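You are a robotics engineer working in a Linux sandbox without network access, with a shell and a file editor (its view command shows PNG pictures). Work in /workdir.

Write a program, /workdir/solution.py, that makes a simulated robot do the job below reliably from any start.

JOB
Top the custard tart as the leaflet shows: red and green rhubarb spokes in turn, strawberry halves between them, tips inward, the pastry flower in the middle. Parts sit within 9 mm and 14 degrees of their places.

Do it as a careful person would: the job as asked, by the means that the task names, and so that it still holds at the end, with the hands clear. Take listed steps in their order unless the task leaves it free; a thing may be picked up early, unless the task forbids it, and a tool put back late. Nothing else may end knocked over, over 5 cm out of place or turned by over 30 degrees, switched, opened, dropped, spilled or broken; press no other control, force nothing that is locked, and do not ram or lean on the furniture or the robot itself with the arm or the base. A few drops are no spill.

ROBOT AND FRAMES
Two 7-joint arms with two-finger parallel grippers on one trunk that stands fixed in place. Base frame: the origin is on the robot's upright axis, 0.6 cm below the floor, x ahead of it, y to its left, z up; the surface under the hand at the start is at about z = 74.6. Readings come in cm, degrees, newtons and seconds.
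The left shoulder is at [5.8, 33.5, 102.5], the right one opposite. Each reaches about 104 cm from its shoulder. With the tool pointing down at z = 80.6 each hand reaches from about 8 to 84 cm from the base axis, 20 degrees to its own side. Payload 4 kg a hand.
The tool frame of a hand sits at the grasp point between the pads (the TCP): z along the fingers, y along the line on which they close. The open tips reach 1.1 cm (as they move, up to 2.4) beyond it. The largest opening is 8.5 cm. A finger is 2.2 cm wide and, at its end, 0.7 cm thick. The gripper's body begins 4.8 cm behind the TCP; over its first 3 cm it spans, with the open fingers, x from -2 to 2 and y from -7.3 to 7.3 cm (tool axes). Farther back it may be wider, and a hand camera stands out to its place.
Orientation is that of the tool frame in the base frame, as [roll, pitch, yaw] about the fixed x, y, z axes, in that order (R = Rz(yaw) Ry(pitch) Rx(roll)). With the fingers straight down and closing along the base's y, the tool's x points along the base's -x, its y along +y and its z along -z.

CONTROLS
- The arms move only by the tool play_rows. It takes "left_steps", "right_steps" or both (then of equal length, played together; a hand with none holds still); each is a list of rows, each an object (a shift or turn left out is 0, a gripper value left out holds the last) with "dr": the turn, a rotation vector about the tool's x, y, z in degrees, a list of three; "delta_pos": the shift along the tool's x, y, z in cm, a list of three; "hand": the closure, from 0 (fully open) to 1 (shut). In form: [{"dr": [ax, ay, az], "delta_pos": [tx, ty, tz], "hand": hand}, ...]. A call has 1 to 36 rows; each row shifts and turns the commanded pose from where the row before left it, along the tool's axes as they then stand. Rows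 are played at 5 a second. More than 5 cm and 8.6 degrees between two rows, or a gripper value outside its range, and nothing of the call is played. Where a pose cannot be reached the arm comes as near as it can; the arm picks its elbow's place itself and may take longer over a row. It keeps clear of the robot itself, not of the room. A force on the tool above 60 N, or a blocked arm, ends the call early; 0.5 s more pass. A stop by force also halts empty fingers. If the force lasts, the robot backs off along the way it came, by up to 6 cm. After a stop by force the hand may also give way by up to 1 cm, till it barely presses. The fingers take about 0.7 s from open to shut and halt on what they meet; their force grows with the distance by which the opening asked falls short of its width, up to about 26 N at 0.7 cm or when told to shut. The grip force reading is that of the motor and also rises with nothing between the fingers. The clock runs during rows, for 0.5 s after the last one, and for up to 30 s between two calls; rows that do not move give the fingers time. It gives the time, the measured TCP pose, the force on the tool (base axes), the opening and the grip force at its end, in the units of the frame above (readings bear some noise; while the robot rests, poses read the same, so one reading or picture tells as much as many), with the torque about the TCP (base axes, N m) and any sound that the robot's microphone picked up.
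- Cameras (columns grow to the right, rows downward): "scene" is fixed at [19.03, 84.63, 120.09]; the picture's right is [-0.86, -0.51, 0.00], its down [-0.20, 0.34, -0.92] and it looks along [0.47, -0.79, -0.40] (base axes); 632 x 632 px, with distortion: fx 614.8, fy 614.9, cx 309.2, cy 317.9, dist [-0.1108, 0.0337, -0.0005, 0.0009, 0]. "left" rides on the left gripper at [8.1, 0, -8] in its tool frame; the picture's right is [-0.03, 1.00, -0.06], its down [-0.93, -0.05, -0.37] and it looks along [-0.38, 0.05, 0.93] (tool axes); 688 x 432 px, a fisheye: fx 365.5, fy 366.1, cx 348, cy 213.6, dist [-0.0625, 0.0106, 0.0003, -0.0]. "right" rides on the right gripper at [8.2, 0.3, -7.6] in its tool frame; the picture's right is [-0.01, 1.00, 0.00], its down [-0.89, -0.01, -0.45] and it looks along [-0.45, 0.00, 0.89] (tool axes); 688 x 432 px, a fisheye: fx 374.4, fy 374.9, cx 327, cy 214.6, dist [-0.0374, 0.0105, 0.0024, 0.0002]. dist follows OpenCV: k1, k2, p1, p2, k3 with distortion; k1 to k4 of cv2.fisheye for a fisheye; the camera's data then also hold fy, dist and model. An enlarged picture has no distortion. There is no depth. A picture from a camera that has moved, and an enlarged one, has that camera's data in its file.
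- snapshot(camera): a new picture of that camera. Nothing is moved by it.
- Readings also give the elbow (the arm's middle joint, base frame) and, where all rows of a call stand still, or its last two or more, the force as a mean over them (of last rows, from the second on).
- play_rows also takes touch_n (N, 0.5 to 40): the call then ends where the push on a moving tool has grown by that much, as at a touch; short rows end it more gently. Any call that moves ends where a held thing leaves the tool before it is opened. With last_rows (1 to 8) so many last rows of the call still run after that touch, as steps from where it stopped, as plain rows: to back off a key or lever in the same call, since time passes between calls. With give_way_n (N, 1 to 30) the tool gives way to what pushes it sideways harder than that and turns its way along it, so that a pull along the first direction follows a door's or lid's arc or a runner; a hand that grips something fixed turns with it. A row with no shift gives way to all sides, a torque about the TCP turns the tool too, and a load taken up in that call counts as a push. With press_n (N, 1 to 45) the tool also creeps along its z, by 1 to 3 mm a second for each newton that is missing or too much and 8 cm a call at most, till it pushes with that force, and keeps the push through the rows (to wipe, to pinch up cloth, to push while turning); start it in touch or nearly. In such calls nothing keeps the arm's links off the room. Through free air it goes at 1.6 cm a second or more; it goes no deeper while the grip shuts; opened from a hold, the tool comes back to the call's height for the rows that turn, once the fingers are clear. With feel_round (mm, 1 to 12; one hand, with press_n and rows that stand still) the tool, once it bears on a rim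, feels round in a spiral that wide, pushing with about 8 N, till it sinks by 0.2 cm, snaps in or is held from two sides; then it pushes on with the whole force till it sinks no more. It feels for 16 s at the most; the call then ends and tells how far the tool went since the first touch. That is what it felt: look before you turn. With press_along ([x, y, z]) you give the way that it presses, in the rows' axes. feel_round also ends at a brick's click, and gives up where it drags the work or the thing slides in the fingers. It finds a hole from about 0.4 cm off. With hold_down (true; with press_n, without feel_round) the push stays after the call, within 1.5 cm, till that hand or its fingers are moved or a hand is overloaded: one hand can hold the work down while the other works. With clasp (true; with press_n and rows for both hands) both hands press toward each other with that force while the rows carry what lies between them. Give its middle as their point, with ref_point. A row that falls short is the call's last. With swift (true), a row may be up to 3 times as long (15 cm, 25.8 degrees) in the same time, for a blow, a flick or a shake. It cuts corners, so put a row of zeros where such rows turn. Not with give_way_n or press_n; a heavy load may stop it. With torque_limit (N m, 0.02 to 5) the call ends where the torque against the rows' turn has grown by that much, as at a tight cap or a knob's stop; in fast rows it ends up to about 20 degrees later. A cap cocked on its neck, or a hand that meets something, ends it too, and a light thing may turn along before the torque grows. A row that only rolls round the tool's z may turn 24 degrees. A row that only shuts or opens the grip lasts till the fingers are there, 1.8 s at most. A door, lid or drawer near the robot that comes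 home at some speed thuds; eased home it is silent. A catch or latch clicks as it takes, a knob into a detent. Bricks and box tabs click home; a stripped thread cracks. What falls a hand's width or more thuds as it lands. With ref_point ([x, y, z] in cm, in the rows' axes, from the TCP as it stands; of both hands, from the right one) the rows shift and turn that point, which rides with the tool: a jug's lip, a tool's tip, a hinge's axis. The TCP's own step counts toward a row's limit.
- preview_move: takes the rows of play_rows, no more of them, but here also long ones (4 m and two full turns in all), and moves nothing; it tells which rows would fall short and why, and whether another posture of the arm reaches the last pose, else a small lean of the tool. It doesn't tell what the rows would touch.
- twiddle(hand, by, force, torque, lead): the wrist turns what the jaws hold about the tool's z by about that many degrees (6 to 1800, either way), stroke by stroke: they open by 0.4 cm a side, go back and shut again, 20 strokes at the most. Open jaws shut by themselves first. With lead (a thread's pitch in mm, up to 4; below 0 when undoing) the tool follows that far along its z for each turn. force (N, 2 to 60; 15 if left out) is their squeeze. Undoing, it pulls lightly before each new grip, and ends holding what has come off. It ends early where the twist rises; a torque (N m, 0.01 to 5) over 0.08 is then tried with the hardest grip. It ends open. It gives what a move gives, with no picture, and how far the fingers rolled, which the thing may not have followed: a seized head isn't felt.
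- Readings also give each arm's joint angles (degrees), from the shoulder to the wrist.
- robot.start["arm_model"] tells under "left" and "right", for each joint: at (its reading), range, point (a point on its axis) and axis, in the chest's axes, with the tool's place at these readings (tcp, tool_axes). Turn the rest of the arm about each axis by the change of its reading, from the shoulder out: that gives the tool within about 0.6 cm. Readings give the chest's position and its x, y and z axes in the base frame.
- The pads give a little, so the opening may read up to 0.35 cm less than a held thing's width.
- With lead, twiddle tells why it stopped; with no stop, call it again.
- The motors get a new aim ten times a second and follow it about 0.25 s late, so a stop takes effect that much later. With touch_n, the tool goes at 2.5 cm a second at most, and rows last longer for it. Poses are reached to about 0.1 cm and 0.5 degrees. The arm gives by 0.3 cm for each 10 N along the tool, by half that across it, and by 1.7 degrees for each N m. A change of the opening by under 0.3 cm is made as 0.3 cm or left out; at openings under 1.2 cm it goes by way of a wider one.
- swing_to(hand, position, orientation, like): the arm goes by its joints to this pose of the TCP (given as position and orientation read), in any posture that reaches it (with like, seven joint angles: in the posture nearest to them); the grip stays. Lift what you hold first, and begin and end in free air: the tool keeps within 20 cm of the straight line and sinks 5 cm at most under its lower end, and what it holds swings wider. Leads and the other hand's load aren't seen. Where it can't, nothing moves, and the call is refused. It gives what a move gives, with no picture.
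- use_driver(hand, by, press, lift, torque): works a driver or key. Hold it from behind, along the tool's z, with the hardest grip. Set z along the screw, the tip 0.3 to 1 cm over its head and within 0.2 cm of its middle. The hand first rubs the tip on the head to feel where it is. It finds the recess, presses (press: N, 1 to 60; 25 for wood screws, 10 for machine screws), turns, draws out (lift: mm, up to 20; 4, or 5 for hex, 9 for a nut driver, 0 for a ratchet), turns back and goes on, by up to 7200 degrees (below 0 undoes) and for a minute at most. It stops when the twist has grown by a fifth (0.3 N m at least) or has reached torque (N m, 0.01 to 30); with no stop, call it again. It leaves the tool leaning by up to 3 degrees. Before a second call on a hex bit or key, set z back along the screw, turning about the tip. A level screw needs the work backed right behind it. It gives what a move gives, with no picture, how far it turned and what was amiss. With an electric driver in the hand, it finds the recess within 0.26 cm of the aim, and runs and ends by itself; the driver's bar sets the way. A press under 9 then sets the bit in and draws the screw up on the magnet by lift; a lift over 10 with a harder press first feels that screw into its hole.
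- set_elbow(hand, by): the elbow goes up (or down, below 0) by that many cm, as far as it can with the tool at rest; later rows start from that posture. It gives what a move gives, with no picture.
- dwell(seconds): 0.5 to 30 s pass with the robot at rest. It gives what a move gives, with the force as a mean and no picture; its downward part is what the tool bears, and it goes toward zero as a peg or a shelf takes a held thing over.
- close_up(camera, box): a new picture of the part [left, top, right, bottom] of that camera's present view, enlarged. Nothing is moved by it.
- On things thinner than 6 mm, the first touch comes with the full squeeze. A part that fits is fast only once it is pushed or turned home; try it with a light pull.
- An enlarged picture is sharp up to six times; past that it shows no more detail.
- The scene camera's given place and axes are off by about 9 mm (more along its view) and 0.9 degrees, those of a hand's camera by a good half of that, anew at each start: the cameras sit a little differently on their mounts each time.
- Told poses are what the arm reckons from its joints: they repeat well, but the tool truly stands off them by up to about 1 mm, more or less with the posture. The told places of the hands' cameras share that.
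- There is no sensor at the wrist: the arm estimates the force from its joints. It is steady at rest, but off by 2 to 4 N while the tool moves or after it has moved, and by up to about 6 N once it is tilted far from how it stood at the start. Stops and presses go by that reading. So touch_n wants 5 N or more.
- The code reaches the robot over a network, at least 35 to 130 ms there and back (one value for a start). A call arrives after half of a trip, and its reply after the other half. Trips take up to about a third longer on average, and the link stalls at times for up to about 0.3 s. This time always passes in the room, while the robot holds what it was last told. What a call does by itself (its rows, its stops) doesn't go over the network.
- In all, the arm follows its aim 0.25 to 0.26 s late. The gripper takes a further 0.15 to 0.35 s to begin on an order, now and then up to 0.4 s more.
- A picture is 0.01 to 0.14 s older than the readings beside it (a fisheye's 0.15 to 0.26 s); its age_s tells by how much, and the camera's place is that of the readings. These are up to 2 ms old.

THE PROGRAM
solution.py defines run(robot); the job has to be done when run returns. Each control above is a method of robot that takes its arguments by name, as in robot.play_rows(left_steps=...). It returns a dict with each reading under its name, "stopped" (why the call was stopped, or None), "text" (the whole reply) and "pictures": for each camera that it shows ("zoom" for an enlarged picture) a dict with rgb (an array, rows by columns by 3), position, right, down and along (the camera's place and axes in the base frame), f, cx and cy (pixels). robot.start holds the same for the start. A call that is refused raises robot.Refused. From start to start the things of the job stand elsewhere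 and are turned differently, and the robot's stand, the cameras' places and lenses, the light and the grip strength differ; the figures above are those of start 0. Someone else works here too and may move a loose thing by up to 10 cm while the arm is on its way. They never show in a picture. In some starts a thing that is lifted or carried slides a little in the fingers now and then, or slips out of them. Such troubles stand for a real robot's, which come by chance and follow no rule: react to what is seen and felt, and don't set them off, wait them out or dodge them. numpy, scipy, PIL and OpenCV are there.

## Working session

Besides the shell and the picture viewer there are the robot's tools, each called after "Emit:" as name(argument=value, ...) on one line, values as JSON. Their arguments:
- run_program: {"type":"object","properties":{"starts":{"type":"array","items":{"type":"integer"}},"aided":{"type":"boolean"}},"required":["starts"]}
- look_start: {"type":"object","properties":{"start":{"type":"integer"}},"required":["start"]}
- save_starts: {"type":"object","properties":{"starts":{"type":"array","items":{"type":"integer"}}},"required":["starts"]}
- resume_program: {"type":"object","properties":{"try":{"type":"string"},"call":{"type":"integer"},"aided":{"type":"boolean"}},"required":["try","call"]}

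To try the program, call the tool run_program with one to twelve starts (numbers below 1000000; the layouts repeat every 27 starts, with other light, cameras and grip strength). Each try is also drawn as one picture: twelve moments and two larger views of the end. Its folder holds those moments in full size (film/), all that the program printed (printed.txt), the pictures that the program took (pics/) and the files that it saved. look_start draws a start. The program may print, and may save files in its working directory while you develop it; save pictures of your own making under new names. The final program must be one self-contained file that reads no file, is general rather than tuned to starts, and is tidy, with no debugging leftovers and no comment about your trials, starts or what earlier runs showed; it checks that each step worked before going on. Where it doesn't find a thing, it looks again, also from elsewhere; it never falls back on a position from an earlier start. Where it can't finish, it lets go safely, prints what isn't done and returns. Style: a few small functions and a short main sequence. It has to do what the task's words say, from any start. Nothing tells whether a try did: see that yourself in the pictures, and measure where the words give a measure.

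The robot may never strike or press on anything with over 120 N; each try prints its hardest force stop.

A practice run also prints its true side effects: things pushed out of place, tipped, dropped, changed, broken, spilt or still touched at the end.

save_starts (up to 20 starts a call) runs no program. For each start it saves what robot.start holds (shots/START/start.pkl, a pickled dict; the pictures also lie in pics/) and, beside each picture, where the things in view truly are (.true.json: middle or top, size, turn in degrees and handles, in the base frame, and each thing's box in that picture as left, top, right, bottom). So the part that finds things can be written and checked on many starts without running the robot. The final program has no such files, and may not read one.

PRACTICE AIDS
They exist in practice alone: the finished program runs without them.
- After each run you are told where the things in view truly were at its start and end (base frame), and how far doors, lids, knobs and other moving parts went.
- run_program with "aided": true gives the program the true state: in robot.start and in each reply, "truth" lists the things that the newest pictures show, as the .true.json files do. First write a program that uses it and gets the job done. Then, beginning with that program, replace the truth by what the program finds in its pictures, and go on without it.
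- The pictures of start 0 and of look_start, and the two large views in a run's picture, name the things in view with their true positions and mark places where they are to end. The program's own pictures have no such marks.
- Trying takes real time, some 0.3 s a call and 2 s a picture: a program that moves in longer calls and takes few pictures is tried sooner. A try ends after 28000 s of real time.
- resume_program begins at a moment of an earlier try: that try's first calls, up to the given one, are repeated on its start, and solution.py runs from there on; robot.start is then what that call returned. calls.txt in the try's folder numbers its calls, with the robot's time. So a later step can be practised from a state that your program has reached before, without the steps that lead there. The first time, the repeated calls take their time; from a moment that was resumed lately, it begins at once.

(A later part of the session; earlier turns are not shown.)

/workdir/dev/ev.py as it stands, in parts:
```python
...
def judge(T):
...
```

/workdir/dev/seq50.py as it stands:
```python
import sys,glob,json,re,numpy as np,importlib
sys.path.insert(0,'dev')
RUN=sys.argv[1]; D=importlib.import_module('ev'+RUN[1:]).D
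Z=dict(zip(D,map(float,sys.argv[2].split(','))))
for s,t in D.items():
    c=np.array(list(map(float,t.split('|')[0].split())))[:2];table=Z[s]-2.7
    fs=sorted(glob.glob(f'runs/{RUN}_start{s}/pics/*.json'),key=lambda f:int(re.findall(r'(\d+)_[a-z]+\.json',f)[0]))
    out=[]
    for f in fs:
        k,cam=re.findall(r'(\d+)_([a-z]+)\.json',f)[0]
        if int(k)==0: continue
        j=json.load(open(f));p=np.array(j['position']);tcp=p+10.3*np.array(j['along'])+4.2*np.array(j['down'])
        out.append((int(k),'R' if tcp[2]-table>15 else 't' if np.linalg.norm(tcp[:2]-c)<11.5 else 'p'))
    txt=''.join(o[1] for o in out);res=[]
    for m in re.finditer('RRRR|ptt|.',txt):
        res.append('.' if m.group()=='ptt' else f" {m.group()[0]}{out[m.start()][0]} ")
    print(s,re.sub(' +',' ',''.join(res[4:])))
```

Emit:
run_program(starts=[163,164,166,168,174,175,178,180,181,185,186,188])

```text
start 163: the program ran to its end; ended at 3245 s after 2031 calls; force stops 0; side effects: none; picture: runs/052_start163/film.png
truly, at the start (base frame, cm): custard tart middle [61.7, -5.1, 75.4], turned -86.0 degrees; red rhubarb stick middle [75.4, -33.4, 75.6], turned 107.0 degrees; green rhubarb stick middle [55.2, 19.1, 75.6], turned -95.0 degrees; red rhubarb stick middle [72.4, 11.4, 75.6], turned -6.0 degrees; green rhubarb stick middle [61.1, 17.1, 75.6], turned -83.0 degrees; red rhubarb stick middle [68.7, 22.2, 75.6], turned -35.0 degrees; green rhubarb stick middle [66.7, 14.4, 75.6], turned -101.0 degrees; red rhubarb stick middle [77.2, 25.2, 75.6], turned -152.0 degrees; green rhubarb stick middle [59.1, 26.1, 75.6], turned 85.0 degrees; strawberry half middle [55.1, -21.6, 75.6], turned 72.0 degrees; strawberry half middle [49.1, -36.0, 74.8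], turned -89.0 degrees; strawberry half middle [56.8, -36.3, 75.6], turned 9.0 degrees; strawberry half middle [61.5, 30.1, 75.6], turned 143.0 degrees; strawberry half middle [64.9, -26.9, 75.6], turned -87.0 degrees; strawberry half middle [62.0, -34.7, 75.6], turned -136.0 degrees; strawberry half middle [76.2, -26.9, 75.6], turned 3.0 degrees
truly, at the end (base frame, cm): custard tart middle [61.6, -5.1, 75.4], turned -86.0 degrees; red rhubarb stick middle [62.2, -11.1, 76.8], turned 94.0 degrees; green rhubarb stick middle [65.4, -0.4, 76.8], turned 53.0 degrees; red rhubarb stick middle [55.1, -5.6, 76.8], turned 3.0 degrees; green rhubarb stick middle [57.3, -9.9, 76.8], turned -131.0 degrees; red rhubarb stick middle [61.0, 1.1, 76.8], turned 95.0 degrees; green rhubarb stick middle [66.3, -9.3, 76.8], turned -40.0 degrees; red rhubarb stick middle [67.9, -4.8, 76.8], turned -177.0 degrees; green rhubarb stick middle [56.7, -0.9, 76.8], turned -42.0 degrees; strawberry half middle [64.1, 2.6, 76.8], turned -110.0 degrees; strawberry half middle [59.2, -12.8, 76.8], turned 71.0 degrees; strawberry half middle [58.0, 2.2, 76.8], turned -64.0 degrees; strawberry half middle [54.0, -2.5, 76.8], turned -23.0 degrees; strawberry half middle [68.9, -1.4, 76.8], turned -154.0 degrees; strawberry half middle [69.2, -7.7, 76.8], turned 161.0 degrees; strawberry half middle [65.4, -12.4, 76.8], turned 111.0 degrees
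The tart is topped.

start 164: the program ran to its end; ended at 2081 s after 1302 calls; force stops 0; side effects: none; picture: runs/052_start164/film.png
truly, at the start (base frame, cm): custard tart middle [66.2, 2.7, 74.7], turned -92.0 degrees; red rhubarb stick middle [72.2, 20.4, 74.9], turned 93.0 degrees; green rhubarb stick middle [63.9, 32.5, 74.9], turned -67.0 degrees; red rhubarb stick middle [50.2, 26.3, 74.1], turned 77.0 degrees; green rhubarb stick middle [66.5, 21.4, 74.9], turned 102.0 degrees; red rhubarb stick middle [69.2, 26.5, 74.9], turned -16.0 degrees; green rhubarb stick middle [59.4, 38.9, 74.4], turned -13.0 degrees; red rhubarb stick middle [73.7, 39.4, 74.5], turned 133.0 degrees; green rhubarb stick middle [55.3, 29.6, 74.9], turned 42.0 degrees; strawberry half middle [74.5, -18.2, 74.9], turned 114.0 degrees; strawberry half middle [52.4, -15.7, 74.1], turned -36.0 degrees; strawberry half middle [58.7, -27.1, 74.9], turned 145.0 degrees; strawberry half middle [60.3, -21.1, 74.9], turned -60.0 degrees; strawberry half middle [79.3, -19.3, 74.9], turned 41.0 degrees; strawberry half middle [58.8, -16.6, 74.9], turned 24.0 degrees; strawberry half middle [66.7, -14.2, 74.9], turned -103.0 degrees
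truly, at the end (base frame, cm): custard tart middle [66.2, 2.7, 74.7], turned -92.0 degrees; red rhubarb stick middle [59.9, 3.1, 76.1], turned -5.0 degrees; green rhubarb stick middle [61.6, -1.7, 76.1], turned -134.0 degrees; red rhubarb stick middle [72.4, 2.1, 76.1], turned -5.0 degrees; green rhubarb stick middle [70.6, 7.1, 76.1], turned -134.0 degrees; red rhubarb stick middle [66.4, 9.3, 76.1], turned -94.0 degrees; green rhubarb stick middle [70.4, -2.1, 76.1], turned -48.0 degrees; red rhubarb stick middle [65.9, -3.8, 76.1], turned -93.0 degrees; green rhubarb stick middle [61.9, 7.4, 76.1], turned -48.0 degrees; strawberry half middle [62.8, -4.8, 76.1], turned 65.0 degrees; strawberry half middle [73.5, -0.8, 76.1], turned 154.0 degrees; strawberry half middle [69.6, 10.0, 76.1], turned -116.0 degrees; strawberry half middle [63.4, 10.3, 76.1], turned -71.0 degrees; strawberry half middle [58.7, 5.9, 76.1], turned -25.0 degrees; strawberry half middle [69.0, -5.0, 76.1], turned 108.0 degrees; strawberry half middle [58.4, -0.1, 76.1], turned 20.0 degrees
The tart is topped.

start 166: the program ran to its end; ended at 2131 s after 1316 calls; force stops 0; side effects: none; picture: runs/052_start166/film.png
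truly, at the start (base frame, cm): custard tart middle [66.7, 1.5, 74.8], turned -76.0 degrees; red rhubarb stick middle [73.9, 22.7, 75.0], turned -162.0 degrees; green rhubarb stick middle [56.8, 15.0, 75.0], turned 33.0 degrees; red rhubarb stick middle [56.3, 29.9, 75.0], turned 166.0 degrees; green rhubarb stick middle [74.4, 29.1, 75.0], turned 171.0 degrees; red rhubarb stick middle [62.3, 20.3, 75.0], turned 119.0 degrees; green rhubarb stick middle [49.0, 23.1, 74.3], turned -78.0 degrees; red rhubarb stick middle [74.0, 38.9, 74.8], turned -108.0 degrees; green rhubarb stick middle [68.3, 19.6, 75.0], turned 100.0 degrees; strawberry half middle [61.9, -15.3, 75.0], turned -146.0 degrees; strawberry half middle [59.9, -24.9, 75.0], turned 93.0 degrees; strawberry half middle [63.2, -27.8, 75.0], turned 80.0 degrees; strawberry half middle [57.0, -19.1, 74.2], turned -157.0 degrees; strawberry half middle [85.6, -25.6, 74.2], turned -39.0 degrees; strawberry half middle [73.2, -22.2, 75.0], turned 99.0 degrees; strawberry half middle [64.6, -21.0, 75.0], turned 173.0 degrees
truly, at the end (base frame, cm): custard tart middle [66.7, 1.5, 74.8], turned -76.0 degrees; red rhubarb stick middle [67.3, 7.8, 76.2], turned 83.0 degrees; green rhubarb stick middle [71.5, 5.6, 76.2], turned -138.0 degrees; red rhubarb stick middle [60.2, 2.0, 76.2], turned 176.0 degrees; green rhubarb stick middle [61.7, -2.8, 76.2], turned -141.0 degrees; red rhubarb stick middle [66.2, -4.8, 76.2], turned 86.0 degrees; green rhubarb stick middle [70.8, -3.2, 76.2], turned 131.0 degrees; red rhubarb stick middle [73.2, 1.0, 76.2], turned 175.0 degrees; green rhubarb stick middle [62.7, 6.3, 76.2], turned -50.0 degrees; strawberry half middle [70.4, 8.7, 76.2], turned -119.0 degrees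; strawberry half middle [59.0, -0.9, 76.2], turned 19.0 degrees; strawberry half middle [64.3, 9.1, 76.2], turned -75.0 degrees; strawberry half middle [63.0, -5.6, 76.2], turned 64.0 degrees; strawberry half middle [69.3, -6.2, 76.2], turned 106.0 degrees; strawberry half middle [74.5, 4.1, 76.2], turned -164.0 degrees; strawberry half middle [74.0, -2.2, 76.2], turned 149.0 degrees
The tart is topped.

start 168: the program ran to its end; ended at 1943 s after 1144 calls; force stops 0; side effects: none; picture: runs/052_start168/film.png
truly, at the start (base frame, cm): custard tart middle [70.4, 6.4, 76.1], turned -95.0 degrees; red rhubarb stick middle [57.2, 41.0, 75.9], turned -94.0 degrees; green rhubarb stick middle [54.5, 20.0, 75.5], turned 92.0 degrees; red rhubarb stick middle [63.0, 31.0, 76.3], turned -73.0 degrees; green rhubarb stick middle [75.2, 36.2, 76.3], turned -72.0 degrees; red rhubarb stick middle [73.3, 41.0, 76.3], turned -118.0 degrees; green rhubarb stick middle [71.4, 24.2, 76.3], turned 151.0 degrees; red rhubarb stick middle [56.2, 31.4, 76.3], turned -85.0 degrees; green rhubarb stick middle [78.2, 25.6, 76.3], turned -44.0 degrees; strawberry half middle [57.1, -13.7, 76.4], turned -31.0 degrees; strawberry half middle [57.5, -24.0, 76.4], turned -159.0 degrees; strawberry half middle [66.3, -27.5, 76.4], turned -42.0 degrees; strawberry half middle [60.4, -16.8, 76.4], turned 27.0 degrees; strawberry half middle [80.3, -17.8, 76.4], turned 149.0 degrees; strawberry half middle [75.8, -12.6, 76.4], turned 172.0 degrees; strawberry half middle [64.0, -13.1, 76.4], turned 88.0 degrees
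truly, at the end (base frame, cm): custard tart middle [70.4, 6.4, 76.1], turned -95.0 degrees; red rhubarb stick middle [76.8, 6.7, 77.5], turned 3.0 degrees; green rhubarb stick middle [75.3, 2.2, 77.5], turned -40.0 degrees; red rhubarb stick middle [70.6, 0.1, 77.5], turned -86.0 degrees; green rhubarb stick middle [66.0, 1.7, 77.5], turned -133.0 degrees; red rhubarb stick middle [64.1, 5.8, 77.5], turned -173.0 degrees; green rhubarb stick middle [65.4, 10.4, 77.5], turned 142.0 degrees; red rhubarb stick middle [70.0, 12.7, 77.5], turned 94.0 degrees; green rhubarb stick middle [74.4, 11.3, 77.5], turned 49.0 degrees; strawberry half middle [66.7, 13.6, 77.6], turned -65.0 degrees; strawberry half middle [62.9, 2.7, 77.6], turned 25.0 degrees; strawberry half middle [62.6, 9.0, 77.6], turned -20.0 degrees; strawberry half middle [67.8, -1.3, 77.6], turned 69.0 degrees; strawberry half middle [72.7, 13.8, 77.6], turned -101.0 degrees; strawberry half middle [74.0, -0.8, 77.6], turned 118.0 degrees; strawberry half middle [78.1, 3.9, 77.6], turned 159.0 degrees
The tart is topped.

start 174: the program ran to its end; ended at 2335 s after 1417 calls; force stops 0; side effects: none; picture: runs/052_start174/film.png
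truly, at the start (base frame, cm): custard tart middle [67.1, 1.2, 74.4], turned -62.0 degrees; red rhubarb stick middle [64.8, 22.1, 74.6], turned 27.0 degrees; green rhubarb stick middle [53.1, 17.1, 73.8], turned 114.0 degrees; red rhubarb stick middle [77.6, 23.0, 74.6], turned -48.0 degrees; green rhubarb stick middle [66.5, 29.3, 74.6], turned 39.0 degrees; red rhubarb stick middle [66.1, 38.7, 73.8], turned -161.0 degrees; green rhubarb stick middle [72.0, 21.2, 74.6], turned -49.0 degrees; red rhubarb stick middle [57.9, 21.7, 74.6], turned 87.0 degrees; green rhubarb stick middle [75.8, 30.5, 74.6], turned 133.0 degrees; strawberry half middle [61.5, -21.4, 74.6], turned 27.0 degrees; strawberry half middle [57.4, -33.7, 73.8], turned -5.0 degrees; strawberry half middle [63.5, -27.1, 74.6], turned -70.0 degrees; strawberry half middle [70.7, -16.6, 74.6], turned 138.0 degrees; strawberry half middle [74.6, -29.8, 74.6], turned 88.0 degrees; strawberry half middle [55.9, -21.9, 73.8], turned -84.0 degrees; strawberry half middle [82.6, -15.6, 74.6], turned -24.0 degrees
truly, at the end (base frame, cm): custard tart middle [67.1, 1.2, 74.4], turned -62.0 degrees; red rhubarb stick middle [66.8, 7.6, 75.8], turned -86.0 degrees; green rhubarb stick middle [71.5, 5.8, 75.8], turned -136.0 degrees; red rhubarb stick middle [73.6, 1.2, 75.8], turned 2.0 degrees; green rhubarb stick middle [62.5, -3.2, 75.8], turned 43.0 degrees; red rhubarb stick middle [67.3, -5.3, 75.8], turned -87.0 degrees; green rhubarb stick middle [71.5, -3.3, 75.8], turned -44.0 degrees; red rhubarb stick middle [60.7, 1.3, 75.8], turned -1.0 degrees; green rhubarb stick middle [62.5, 5.6, 75.8], turned -42.0 degrees; strawberry half middle [70.3, -6.3, 75.8], turned 111.0 degrees; strawberry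 half middle [64.2, -6.3, 75.8], turned 66.0 degrees; strawberry half middle [63.9, 8.6, 75.8], turned -71.0 degrees; strawberry half middle [59.7, -2.0, 75.8], turned 19.0 degrees; strawberry half middle [74.7, -1.9, 75.8], turned 155.0 degrees; strawberry half middle [70.1, 8.7, 75.8], turned -114.0 degrees; strawberry half middle [59.5, 4.3, 75.8], turned -27.0 degrees
The tart is topped.

start 175: the program ran to its end; ended at 1670 s after 958 calls; force stops 0; side effects: none; picture: runs/052_start175/film.png
truly, at the start (base frame, cm): custard tart middle [64.5, 16.4, 74.5], turned -65.0 degrees; red rhubarb stick middle [59.4, 36.9, 74.6], turned 91.0 degrees; green rhubarb stick middle [66.9, 48.1, 74.6], turned 35.0 degrees; red rhubarb stick middle [69.9, 43.1, 74.6], turned 60.0 degrees; green rhubarb stick middle [64.5, 33.7, 74.6], turned -169.0 degrees; red rhubarb stick middle [77.5, 41.0, 73.8], turned -87.0 degrees; green rhubarb stick middle [54.1, 27.8, 73.8], turned 10.0 degrees; red rhubarb stick middle [75.6, 50.4, 74.6], turned 32.0 degrees; green rhubarb stick middle [54.9, 44.7, 74.6], turned 130.0 degrees; strawberry half middle [59.6, -8.5, 74.7], turned -156.0 degrees; strawberry half middle [72.8, -17.5, 74.7], turned 3.0 degrees; strawberry half middle [58.2, -11.8, 74.7], turned -176.0 degrees; strawberry half middle [63.7, -3.7, 74.7], turned -21.0 degrees; strawberry half middle [72.3, -10.1, 74.7], turned 113.0 degrees; strawberry half middle [73.3, -1.5, 74.7], turned 100.0 degrees; strawberry half middle [54.2, -1.1, 73.9], turned 91.0 degrees
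truly, at the end (base frame, cm): custard tart middle [64.5, 16.4, 74.5], turned -65.0 degrees; red rhubarb stick middle [58.1, 16.5, 75.8], turned -1.0 degrees; green rhubarb stick middle [59.7, 12.1, 75.8], turned 45.0 degrees; red rhubarb stick middle [64.5, 22.7, 75.8], turned -88.0 degrees; green rhubarb stick middle [60.1, 21.2, 75.8], turned 134.0 degrees; red rhubarb stick middle [64.3, 9.9, 75.8], turned -94.0 degrees; green rhubarb stick middle [68.8, 11.7, 75.8], turned 134.0 degrees; red rhubarb stick middle [70.8, 16.1, 75.8], turned 178.0 degrees; green rhubarb stick middle [69.0, 20.9, 75.8], turned -136.0 degrees; strawberry half middle [61.5, 24.2, 75.9], turned -72.0 degrees; strawberry half middle [56.8, 13.4, 75.9], turned 19.0 degrees; strawberry half middle [72.2, 19.4, 75.9], turned -158.0 degrees; strawberry half middle [67.3, 9.1, 75.9], turned 109.0 degrees; strawberry half middle [67.9, 23.7, 75.9], turned -117.0 degrees; strawberry half middle [71.9, 13.1, 75.9], turned 152.0 degrees; strawberry half middle [61.1, 9.1, 75.9], turned 63.0 degrees
The tart is topped.

start 178: the program ran to its end; ended at 2144 s after 1326 calls; force stops 0; side effects: none; picture: runs/052_start178/film.png
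truly, at the start (base frame, cm): custard tart middle [68.8, 9.8, 75.8], turned -96.0 degrees; red rhubarb stick middle [68.2, 24.7, 75.9], turned -2.0 degrees; green rhubarb stick middle [71.2, 30.8, 75.9], turned -24.0 degrees; red rhubarb stick middle [63.0, 37.6, 75.9], turned -66.0 degrees; green rhubarb stick middle [64.3, 28.8, 75.9], turned 105.0 degrees; red rhubarb stick middle [60.2, 29.7, 75.9], turned -104.0 degrees; green rhubarb stick middle [52.1, 32.9, 75.4], turned 112.0 degrees; red rhubarb stick middle [79.5, 40.2, 75.8], turned -166.0 degrees; green rhubarb stick middle [69.5, 43.0, 75.9], turned -180.0 degrees; strawberry half middle [52.1, -15.4, 75.2], turned -133.0 degrees; strawberry half middle [61.6, -15.7, 76.0], turned 58.0 degrees; strawberry half middle [75.7, -10.6, 76.0], turned 15.0 degrees; strawberry half middle [52.9, -9.0, 75.2], turned -22.0 degrees; strawberry half middle [71.2, -16.4, 76.0], turned -39.0 degrees; strawberry half middle [65.8, -23.3, 76.0], turned 79.0 degrees; strawberry half middle [67.7, -6.8, 76.0], turned -28.0 degrees
truly, at the end (base frame, cm): custard tart middle [68.8, 9.8, 75.8], turned -96.0 degrees; red rhubarb stick middle [75.1, 10.1, 77.1], turned 3.0 degrees; green rhubarb stick middle [64.3, 5.1, 77.1], turned 46.0 degrees; red rhubarb stick middle [62.3, 9.7, 77.1], turned -179.0 degrees; green rhubarb stick middle [73.1, 14.4, 77.1], turned -133.0 degrees; red rhubarb stick middle [68.2, 16.2, 77.1], turned 93.0 degrees; green rhubarb stick middle [73.6, 5.5, 77.1], turned -40.0 degrees; red rhubarb stick middle [68.7, 3.5, 77.1], turned 90.0 degrees; green rhubarb stick middle [64.1, 14.4, 77.1], turned 138.0 degrees; strawberry half middle [76.5, 7.0, 77.2], turned 160.0 degrees; strawberry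 half middle [61.4, 6.3, 77.2], turned 24.0 degrees; strawberry half middle [61.0, 12.6, 77.2], turned -21.0 degrees; strawberry half middle [71.6, 17.3, 77.2], turned -113.0 degrees; strawberry half middle [66.1, 2.2, 77.2], turned 69.0 degrees; strawberry half middle [76.1, 13.3, 77.2], turned -156.0 degrees; strawberry half middle [65.3, 17.1, 77.2], turned -67.0 degrees
The tart is topped.

start 180: the program ran to its end; ended at 2036 s after 1234 calls; force stops 0; side effects: none; picture: runs/052_start180/film.png
truly, at the start (base frame, cm): custard tart middle [65.1, 1.7, 75.9], turned -88.0 degrees; red rhubarb stick middle [51.3, 16.6, 75.2], turned 87.0 degrees; green rhubarb stick middle [55.6, 35.9, 76.0], turned -48.0 degrees; red rhubarb stick middle [66.8, 32.1, 76.0], turned 97.0 degrees; green rhubarb stick middle [59.8, 19.8, 76.0], turned -14.0 degrees; red rhubarb stick middle [76.3, 16.5, 76.0], turned -51.0 degrees; green rhubarb stick middle [77.6, 24.8, 76.0], turned -84.0 degrees; red rhubarb stick middle [64.3, 23.9, 76.0], turned -56.0 degrees; green rhubarb stick middle [57.9, 28.1, 76.0], turned 81.0 degrees; strawberry half middle [59.1, -13.6, 75.8], turned 9.0 degrees; strawberry half middle [57.1, -21.8, 76.1], turned -70.0 degrees; strawberry half middle [53.2, -25.8, 76.1], turned -99.0 degrees; strawberry half middle [64.5, -15.1, 76.1], turned 95.0 degrees; strawberry half middle [65.6, -25.0, 76.1], turned 91.0 degrees; strawberry half middle [65.5, -32.2, 76.1], turned 90.0 degrees; strawberry half middle [53.1, -18.5, 76.1], turned 5.0 degrees
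truly, at the end (base frame, cm): custard tart middle [65.1, 1.7, 75.9], turned -88.0 degrees; red rhubarb stick middle [65.2, -4.7, 77.2], turned 92.0 degrees; green rhubarb stick middle [60.5, 6.1, 77.2], turned 135.0 degrees; red rhubarb stick middle [65.0, 7.9, 77.2], turned -88.0 degrees; green rhubarb stick middle [60.6, -2.8, 77.2], turned -133.0 degrees; red rhubarb stick middle [71.4, 1.7, 77.2], turned 4.0 degrees; green rhubarb stick middle [69.8, -2.7, 77.2], turned -42.0 degrees; red rhubarb stick middle [58.8, 1.3, 77.2], turned -177.0 degrees; green rhubarb stick middle [69.3, 6.1, 77.2], turned -133.0 degrees; strawberry half middle [68.4, -5.9, 77.3], turned 111.0 degrees; strawberry half middle [72.7, -1.3, 77.3], turned 157.0 degrees; strawberry half middle [68.0, 9.2, 77.3], turned -114.0 degrees; strawberry half middle [61.8, 9.0, 77.3], turned -68.0 degrees; strawberry half middle [72.6, 5.0, 77.3], turned -156.0 degrees; strawberry half middle [57.5, 4.5, 77.3], turned -23.0 degrees; strawberry half middle [57.8, -1.7, 77.3], turned 22.0 degrees
The tart is topped.

start 181: the program ran to its end; ended at 1695 s after 1055 calls; force stops 0; side effects: none; picture: runs/052_start181/film.png
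truly, at the start (base frame, cm): custard tart middle [65.9, -4.8, 76.1], turned -88.0 degrees; red rhubarb stick middle [82.5, 11.1, 75.5], turned -87.0 degrees; green rhubarb stick middle [61.2, 30.1, 76.3], turned -178.0 degrees; red rhubarb stick middle [56.1, 14.9, 76.3], turned -86.0 degrees; green rhubarb stick middle [59.2, 23.7, 76.3], turned 103.0 degrees; red rhubarb stick middle [75.7, 32.3, 75.5], turned 125.0 degrees; green rhubarb stick middle [72.4, 23.7, 76.3], turned -125.0 degrees; red rhubarb stick middle [79.7, 22.7, 76.3], turned -9.0 degrees; green rhubarb stick middle [72.8, 12.9, 76.3], turned -49.0 degrees; strawberry half middle [67.3, -28.8, 76.3], turned -39.0 degrees; strawberry half middle [57.9, -36.2, 76.3], turned -66.0 degrees; strawberry half middle [64.1, -39.2, 76.3], turned -155.0 degrees; strawberry half middle [76.0, -22.1, 76.3], turned 144.0 degrees; strawberry half middle [71.5, -36.7, 76.3], turned -13.0 degrees; strawberry half middle [61.1, -30.6, 76.3], turned 44.0 degrees; strawberry half middle [70.6, -24.4, 76.3], turned -80.0 degrees
truly, at the end (base frame, cm): custard tart middle [65.9, -4.8, 76.1], turned -88.0 degrees; red rhubarb stick middle [72.2, -4.6, 77.5], turned -180.0 degrees; green rhubarb stick middle [61.4, -0.4, 77.5], turned 136.0 degrees; red rhubarb stick middle [66.2, -11.2, 77.5], turned -88.0 degrees; green rhubarb stick middle [61.4, -9.2, 77.5], turned 44.0 degrees; red rhubarb stick middle [65.5, 1.4, 77.5], turned -85.0 degrees; green rhubarb stick middle [70.4, -0.3, 77.5], turned 45.0 degrees; red rhubarb stick middle [59.5, -5.1, 77.5], turned -180.0 degrees; green rhubarb stick middle [70.5, -9.3, 77.5], turned -43.0 degrees; strawberry half middle [73.4, -1.4, 77.5], turned -158.0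 degrees; strawberry half middle [58.3, -1.9, 77.5], turned -17.0 degrees; strawberry half middle [69.2, -12.2, 77.5], turned 112.0 degrees; strawberry half middle [68.7, 2.9, 77.5], turned -114.0 degrees; strawberry half middle [58.5, -8.1, 77.5], turned 23.0 degrees; strawberry half middle [62.6, 2.6, 77.5], turned -65.0 degrees; strawberry half middle [63.1, -12.4, 77.5], turned 67.0 degrees
The tart is topped.

start 185: the program ran to its end; ended at 1908 s after 1191 calls; force stops 0; side effects: none; picture: runs/052_start185/film.png
truly, at the start (base frame, cm): custard tart middle [60.6, 0.9, 74.8], turned -70.0 degrees; red rhubarb stick middle [60.0, 31.6, 75.0], turned -63.0 degrees; green rhubarb stick middle [65.3, 19.6, 75.0], turned 35.0 degrees; red rhubarb stick middle [66.9, 27.1, 75.0], turned -80.0 degrees; green rhubarb stick middle [58.1, 16.0, 74.2], turned 163.0 degrees; red rhubarb stick middle [75.6, 31.6, 75.0], turned 0.0 degrees; green rhubarb stick middle [81.2, 35.4, 74.6], turned 43.0 degrees; red rhubarb stick middle [56.0, 27.2, 75.0], turned -91.0 degrees; green rhubarb stick middle [76.2, 21.1, 75.0], turned 107.0 degrees; strawberry half middle [57.1, -21.6, 75.0], turned 129.0 degrees; strawberry half middle [52.6, -23.6, 75.0], turned 93.0 degrees; strawberry half middle [52.0, -15.3, 74.8], turned 168.0 degrees; strawberry half middle [53.1, -28.3, 75.0], turned 174.0 degrees; strawberry half middle [62.3, -26.3, 75.0], turned -80.0 degrees; strawberry half middle [58.3, -33.7, 75.0], turned -29.0 degrees; strawberry half middle [72.7, -15.8, 75.0], turned 138.0 degrees
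truly, at the end (base frame, cm): custard tart middle [60.6, 0.9, 74.8], turned -70.0 degrees; red rhubarb stick middle [54.2, 0.7, 76.2], turned -180.0 degrees; green rhubarb stick middle [65.3, -3.5, 76.2], turned 138.0 degrees; red rhubarb stick middle [60.5, 7.2, 76.2], turned 93.0 degrees; green rhubarb stick middle [65.1, 5.2, 76.2], turned -137.0 degrees; red rhubarb stick middle [60.8, -5.8, 76.2], turned 93.0 degrees; green rhubarb stick middle [56.1, 5.1, 76.2], turned 138.0 degrees; red rhubarb stick middle [66.9, 0.6, 76.2], turned -2.0 degrees; green rhubarb stick middle [56.2, -3.7, 76.2], turned 46.0 degrees; strawberry half middle [68.0, 4.3, 76.2], turned -159.0 degrees; strawberry half middle [53.3, -2.3, 76.2], turned 20.0 degrees; strawberry half middle [57.3, 8.4, 76.2], turned -67.0 degrees; strawberry half middle [53.0, 3.8, 76.2], turned -23.0 degrees; strawberry half middle [63.4, 8.4, 76.2], turned -114.0 degrees; strawberry half middle [63.9, -6.4, 76.2], turned 113.0 degrees; strawberry half middle [57.6, -6.7, 76.2], turned 69.0 degrees
The tart is topped.

start 186: the program ran to its end; ended at 2012 s after 1167 calls; force stops 0; side effects: none; picture: runs/052_start186/film.png
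truly, at the start (base frame, cm): custard tart middle [67.2, 6.9, 76.3], turned -88.0 degrees; red rhubarb stick middle [54.4, 31.0, 76.4], turned -78.0 degrees; green rhubarb stick middle [63.9, 25.6, 76.4], turned 142.0 degrees; red rhubarb stick middle [71.8, 24.5, 76.4], turned 1.0 degrees; green rhubarb stick middle [61.8, 34.2, 76.4], turned -9.0 degrees; red rhubarb stick middle [80.7, 37.6, 76.4], turned -36.0 degrees; green rhubarb stick middle [59.2, 41.5, 76.4], turned -120.0 degrees; red rhubarb stick middle [69.5, 40.6, 76.4], turned -2.0 degrees; green rhubarb stick middle [74.7, 32.4, 76.4], turned -142.0 degrees; strawberry half middle [57.3, -9.3, 76.5], turned -73.0 degrees; strawberry half middle [52.5, -16.0, 76.5], turned -173.0 degrees; strawberry half middle [50.4, -12.1, 76.5], turned 78.0 degrees; strawberry half middle [59.5, -13.7, 76.5], turned -87.0 degrees; strawberry half middle [76.1, -15.0, 75.7], turned -112.0 degrees; strawberry half middle [63.5, -20.7, 76.5], turned -17.0 degrees; strawberry half middle [72.4, -10.2, 76.5], turned 38.0 degrees
truly, at the end (base frame, cm): custard tart middle [67.2, 6.9, 76.3], turned -88.0 degrees; red rhubarb stick middle [60.9, 6.3, 77.6], turned -173.0 degrees; green rhubarb stick middle [62.6, 11.1, 77.6], turned 137.0 degrees; red rhubarb stick middle [67.4, 0.4, 77.6], turned 92.0 degrees; green rhubarb stick middle [72.0, 2.4, 77.6], turned 139.0 degrees; red rhubarb stick middle [73.6, 7.1, 77.6], turned 2.0 degrees; green rhubarb stick middle [62.7, 2.3, 77.6], turned -134.0 degrees; red rhubarb stick middle [66.9, 13.3, 77.6], turned 93.0 degrees; green rhubarb stick middle [71.5, 11.5, 77.6], turned 47.0 degrees; strawberry half middle [70.5, -0.5, 77.7], turned 114.0 degrees; strawberry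 half middle [64.2, -0.9, 77.7], turned 66.0 degrees; strawberry half middle [59.5, 9.6, 77.7], turned -21.0 degrees; strawberry half middle [69.9, 14.5, 77.7], turned -113.0 degrees; strawberry half middle [63.8, 14.2, 77.7], turned -66.0 degrees; strawberry half middle [74.8, 4.1, 77.7], turned 155.0 degrees; strawberry half middle [59.8, 3.5, 77.7], turned 24.0 degrees
The tart is topped.

start 188: the program ran to its end; ended at 1856 s after 1120 calls; force stops 0; side effects: none; picture: runs/052_start188/film.png
truly, at the start (base frame, cm): custard tart middle [64.7, 0.2, 74.9], turned -90.0 degrees; red rhubarb stick middle [69.5, 35.5, 74.6], turned 172.0 degrees; green rhubarb stick middle [51.7, 19.4, 75.1], turned -80.0 degrees; red rhubarb stick middle [78.9, 33.4, 74.3], turned 118.0 degrees; green rhubarb stick middle [60.2, 24.0, 75.1], turned -16.0 degrees; red rhubarb stick middle [67.2, 20.8, 75.1], turned 169.0 degrees; green rhubarb stick middle [71.9, 18.5, 75.1], turned 73.0 degrees; red rhubarb stick middle [70.2, 27.1, 75.1], turned -64.0 degrees; green rhubarb stick middle [54.9, 31.5, 75.1], turned -44.0 degrees; strawberry half middle [57.0, -18.6, 75.1], turned 158.0 degrees; strawberry half middle [58.1, -24.0, 75.1], turned -16.0 degrees; strawberry half middle [54.3, -30.2, 75.1], turned 68.0 degrees; strawberry half middle [73.5, -17.0, 75.1], turned 173.0 degrees; strawberry half middle [62.3, -15.7, 75.1], turned -124.0 degrees; strawberry half middle [67.6, -31.9, 75.1], turned 41.0 degrees; strawberry half middle [81.0, -25.4, 74.8], turned -58.0 degrees
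truly, at the end (base frame, cm): custard tart middle [64.7, 0.2, 74.9], turned -90.0 degrees; red rhubarb stick middle [64.5, -6.3, 76.3], turned -90.0 degrees; green rhubarb stick middle [69.2, 4.6, 76.3], turned 46.0 degrees; red rhubarb stick middle [71.0, 0.0, 76.3], turned -179.0 degrees; green rhubarb stick middle [68.9, -4.4, 76.3], turned -47.0 degrees; red rhubarb stick middle [58.2, -0.3, 76.2], turned -177.0 degrees; green rhubarb stick middle [60.1, -4.3, 76.3], turned 45.0 degrees; red rhubarb stick middle [64.4, 6.6, 76.3], turned 92.0 degrees; green rhubarb stick middle [60.2, 4.6, 76.3], turned 134.0 degrees; strawberry half middle [67.8, 7.7, 76.3], turned -114.0 degrees; strawberry half middle [72.1, 3.1, 76.3], turned -160.0 degrees; strawberry half middle [67.6, -7.2, 76.3], turned 111.0 degrees; strawberry half middle [57.1, 3.3, 76.3], turned -22.0 degrees; strawberry half middle [61.5, -7.3, 76.3], turned 63.0 degrees; strawberry half middle [57.2, -2.9, 76.3], turned 23.0 degrees; strawberry half middle [61.2, 7.9, 76.3], turned -68.0 degrees
The tart is topped.
```

```bash
cd /workdir && cat > dev/ev52.py <<'E'
import sys; sys.path.insert(0,'dev')
from ev import judge
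D={
163:"61.6 -5.1 0|62.2 -11.1 94|65.4 -0.4 53|55.1 -5.6 3|57.3 -9.9 -131|61.0 1.1 95|66.3 -9.3 -40|67.9 -4.8 -177|56.7 -0.9 -42|64.1 2.6 -110|59.2 -12.8 71|58.0 2.2 -64|54.0 -2.5 -23|68.9 -1.4 -154|69.2 -7.7 161|65.4 -12.4 111",
164:"66.2 2.7 0|59.9 3.1 -5|61.6 -1.7 -134|72.4 2.1 -5|70.6 7.1 -134|66.4 9.3 -94|70.4 -2.1 -48|65.9 -3.8 -93|61.9 7.4 -48|62.8 -4.8 65|73.5 -0.8 154|69.6 10.0 -116|63.4 10.3 -71|58.7 5.9 -25|69.0 -5.0 108|58.4 -0.1 20",
166:"66.7 1.5 0|67.3 7.8 83|71.5 5.6 -138|60.2 2.0 176|61.7 -2.8 -141|66.2 -4.8 86|70.8 -3.2 131|73.2 1.0 175|62.7 6.3 -50|70.4 8.7 -119|59.0 -0.9 19|64.3 9.1 -75|63.0 -5.6 64|69.3 -6.2 106|74.5 4.1 -164|74.0 -2.2 149",
168:"70.4 6.4 0|76.8 6.7 3|75.3 2.2 -40|70.6 0.1 -86|66.0 1.7 -133|64.1 5.8 -173|65.4 10.4 142|70.0 12.7 94|74.4 11.3 49|66.7 13.6 -65|62.9 2.7 25|62.6 9.0 -20|67.8 -1.3 69|72.7 13.8 -101|74.0 -0.8 118|78.1 3.9 159",
174:"67.1 1.2 0|66.8 7.6 -86|71.5 5.8 -136|73.6 1.2 2|62.5 -3.2 43|67.3 -5.3 -87|71.5 -3.3 -44|60.7 1.3 -1|62.5 5.6 -42|70.3 -6.3 111|64.2 -6.3 66|63.9 8.6 -71|59.7 -2.0 19|74.7 -1.9 155|70.1 8.7 -114|59.5 4.3 -27",
175:"64.5 16.4 0|58.1 16.5 -1|59.7 12.1 45|64.5 22.7 -88|60.1 21.2 134|64.3 9.9 -94|68.8 11.7 134|70.8 16.1 178|69.0 20.9 -136|61.5 24.2 -72|56.8 13.4 19|72.2 19.4 -158|67.3 9.1 109|67.9 23.7 -117|71.9 13.1 152|61.1 9.1 63",
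178:"68.8 9.8 0|75.1 10.1 3|64.3 5.1 46|62.3 9.7 -179|73.1 14.4 -133|68.2 16.2 93|73.6 5.5 -40|68.7 3.5 90|64.1 14.4 138|76.5 7.0 160|61.4 6.3 24|61.0 12.6 -21|71.6 17.3 -113|66.1 2.2 69|76.1 13.3 -156|65.3 17.1 -67",
180:"65.1 1.7 0|65.2 -4.7 92|60.5 6.1 135|65.0 7.9 -88|60.6 -2.8 -133|71.4 1.7 4|69.8 -2.7 -42|58.8 1.3 -177|69.3 6.1 -133|68.4 -5.9 111|72.7 -1.3 157|68.0 9.2 -114|61.8 9.0 -68|72.6 5.0 -156|57.5 4.5 -23|57.8 -1.7 22",
181:"65.9 -4.8 0|72.2 -4.6 -180|61.4 -0.4 136|66.2 -11.2 -88|61.4 -9.2 44|65.5 1.4 -85|70.4 -0.3 45|59.5 -5.1 -180|70.5 -9.3 -43|73.4 -1.4 -158|58.3 -1.9 -17|69.2 -12.2 112|68.7 2.9 -114|58.5 -8.1 23|62.6 2.6 -65|63.1 -12.4 67",
185:"60.6 0.9 0|54.2 0.7 -180|65.3 -3.5 138|60.5 7.2 93|65.1 5.2 -137|60.8 -5.8 93|56.1 5.1 138|66.9 0.6 -2|56.2 -3.7 46|68.0 4.3 -159|53.3 -2.3 20|57.3 8.4 -67|53.0 3.8 -23|63.4 8.4 -114|63.9 -6.4 113|57.6 -6.7 69",
186:"67.2 6.9 0|60.9 6.3 -173|62.6 11.1 137|67.4 0.4 92|72.0 2.4 139|73.6 7.1 2|62.7 2.3 -134|66.9 13.3 93|71.5 11.5 47|70.5 -0.5 114|64.2 -0.9 66|59.5 9.6 -21|69.9 14.5 -113|63.8 14.2 -66|74.8 4.1 155|59.8 3.5 24",
188:"64.7 0.2 0|64.5 -6.3 -90|69.2 4.6 46|71.0 0.0 -179|68.9 -4.4 -47|58.2 -0.3 -177|60.1 -4.3 45|64.4 6.6 92|60.2 4.6 134|67.8 7.7 -114|72.1 3.1 -160|67.6 -7.2 111|57.1 3.3 -22|61.5 -7.3 63|57.2 -2.9 23|61.2 7.9 -68"}
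N=['custard']+['red','green']*4+['straw']*7
if __name__=='__main__':
  for s,t in D.items():
    R=[list(map(float,x.split())) for x in t.split('|')]
    print(s,judge([dict(name=n,centre=[r[0],r[1],0],yaw=r[2]) for n,r in zip(N,R)]))
E
Z=76.8,76.1,76.2,77.5,75.8,75.8,77.1,77.2,77.5,76.2,77.6,76.3
python dev/ev52.py | cut -c1-100; python dev/fin50.py 052 $Z | cut -c1-23 | tr '\n' ';'; echo; python dev/seq50.py 052 $Z;  python dev/evt50.py 052 $Z > dev/evt052.txt
python -c "
import cv2; im=cv2.imread('dev/fin052.png'); cv2.imwrite('dev/fin052s.png',cv2.resize(im,None,fx=.75,fy=.75,interpolation=cv2.INTER_AREA))"
```

```text
163 OK  n15 sticks max 0.41cm 4deg; berries max 0.15cm, yaws [-2, -1, -1, -5, -1, -1, -6] z 0.0..0.0
164 OK  n15 sticks max 0.37cm 4deg; berries max 0.27cm, yaws [0, -1, -1, -1, 0, -2, 0] z 0.0..0.0
166 OK  n15 sticks max 0.20cm 2deg; berries max 0.17cm, yaws [-2, 1, -3, 1, -2, -2, -4] z 0.0..0.0
168 OK  n15 sticks max 0.29cm 3deg; berries max 0.40cm, yaws [-2, -2, -2, -3, 7, 1, -3] z 0.0..0.0
174 OK  n15 sticks max 0.23cm 3deg; berries max 0.12cm, yaws [-2, -2, -4, -4, -3, -2, -5] z 0.0..0.0
175 OK  n15 sticks max 0.22cm 4deg; berries max 0.31cm, yaws [-3, -2, 1, -2, -3, -4, -3] z 0.0..0.0
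178 OK  n15 sticks max 0.39cm 2deg; berries max 0.16cm, yaws [0, -1, -1, -3, -1, -1, -2] z 0.0..0.0
180 OK  n15 sticks max 0.32cm 2deg; berries max 0.17cm, yaws [-3, -2, -3, -2, 0, -2, -2] z 0.0..0.0
181 OK  n15 sticks max 0.29cm 3deg; berries max 0.13cm, yaws [-2, 4, -2, -3, -1, 1, -2] z 0.0..0.0
185 OK  n15 sticks max 0.45cm 3deg; berries max 0.17cm, yaws [-3, -4, -1, -2, -3, -1, 0] z 0.0..0.0
186 OK  n15 sticks max 0.36cm 5deg; berries max 0.25cm, yaws [-1, -4, -1, -3, -1, -5, -1] z 0.0..0.0
188 OK  n15 sticks max 0.51cm 3deg; berries max 0.43cm, yaws [-2, -2, -2, 0, -4, 0, 0] z 0.0..0.0
163 flower off 0.27 cm,;164 flower off 0.05 cm,;166 flower off 0.14 cm,;168 flower off 0.05 cm,;174 flower off 0.06 cm,;175 flower off 0.05 cm,;178 flower off 0.10 cm,;180 flower off 0.18 cm,;181 flower off 0.28 cm,;185 flower off 0.27 cm,;186 flower off 0.14 cm,;188 flower off 0.17 cm,;
163 .......... p677 t730 R734 t753 p758 t809 R823 t837 R853 t866 R891 t905 R982 t996 R1082 t1095 R1189 t1203 R1278 t1291 R1352 t1366 R1434 .... p1717 R1779 p1792 R1871 .. R2029 t2043 t2080 t2087 R2093 
164 ... p251 R303 ..... p573 R600 ... p788 R856 ..... p1166 R1222 p1235 R1290 . R1357 
166 .... p370 R426 p440 t487 R501 .... p712 R717 p731 R793 ... p971 t1036 R1040 t1057 .. p1185 t1239 R1243 t1261 .. R1372 
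168 .... p339 R376 .. p476 R518 ........... R1196 
174 ........... p746 R799 p813 R818 p831 R900 ... p1086 R1147 p1160 R1231 .. p1355 R1401 . R1474 
175 ............. p764 t805 R809 t829 ... R1008 
178  p85 R106 .... p374 R419 ........... R1066 p1079 R1130 . p1219 R1286 . R1380 
180 ................ p1024 R1080 p1095 R1138 p1153 R1216 . R1288 
181 ................. R1105 
185 .... p326 R331 .... p560 R601 ........ p1107 R1112 p1126 R1174 . R1243 
186 ............. p807 t865 R869 t887 .. p1007 R1083 p1097 R1146 . R1221 
188 .... p327 R400 ............ p1050 R1106 . R1173 
```

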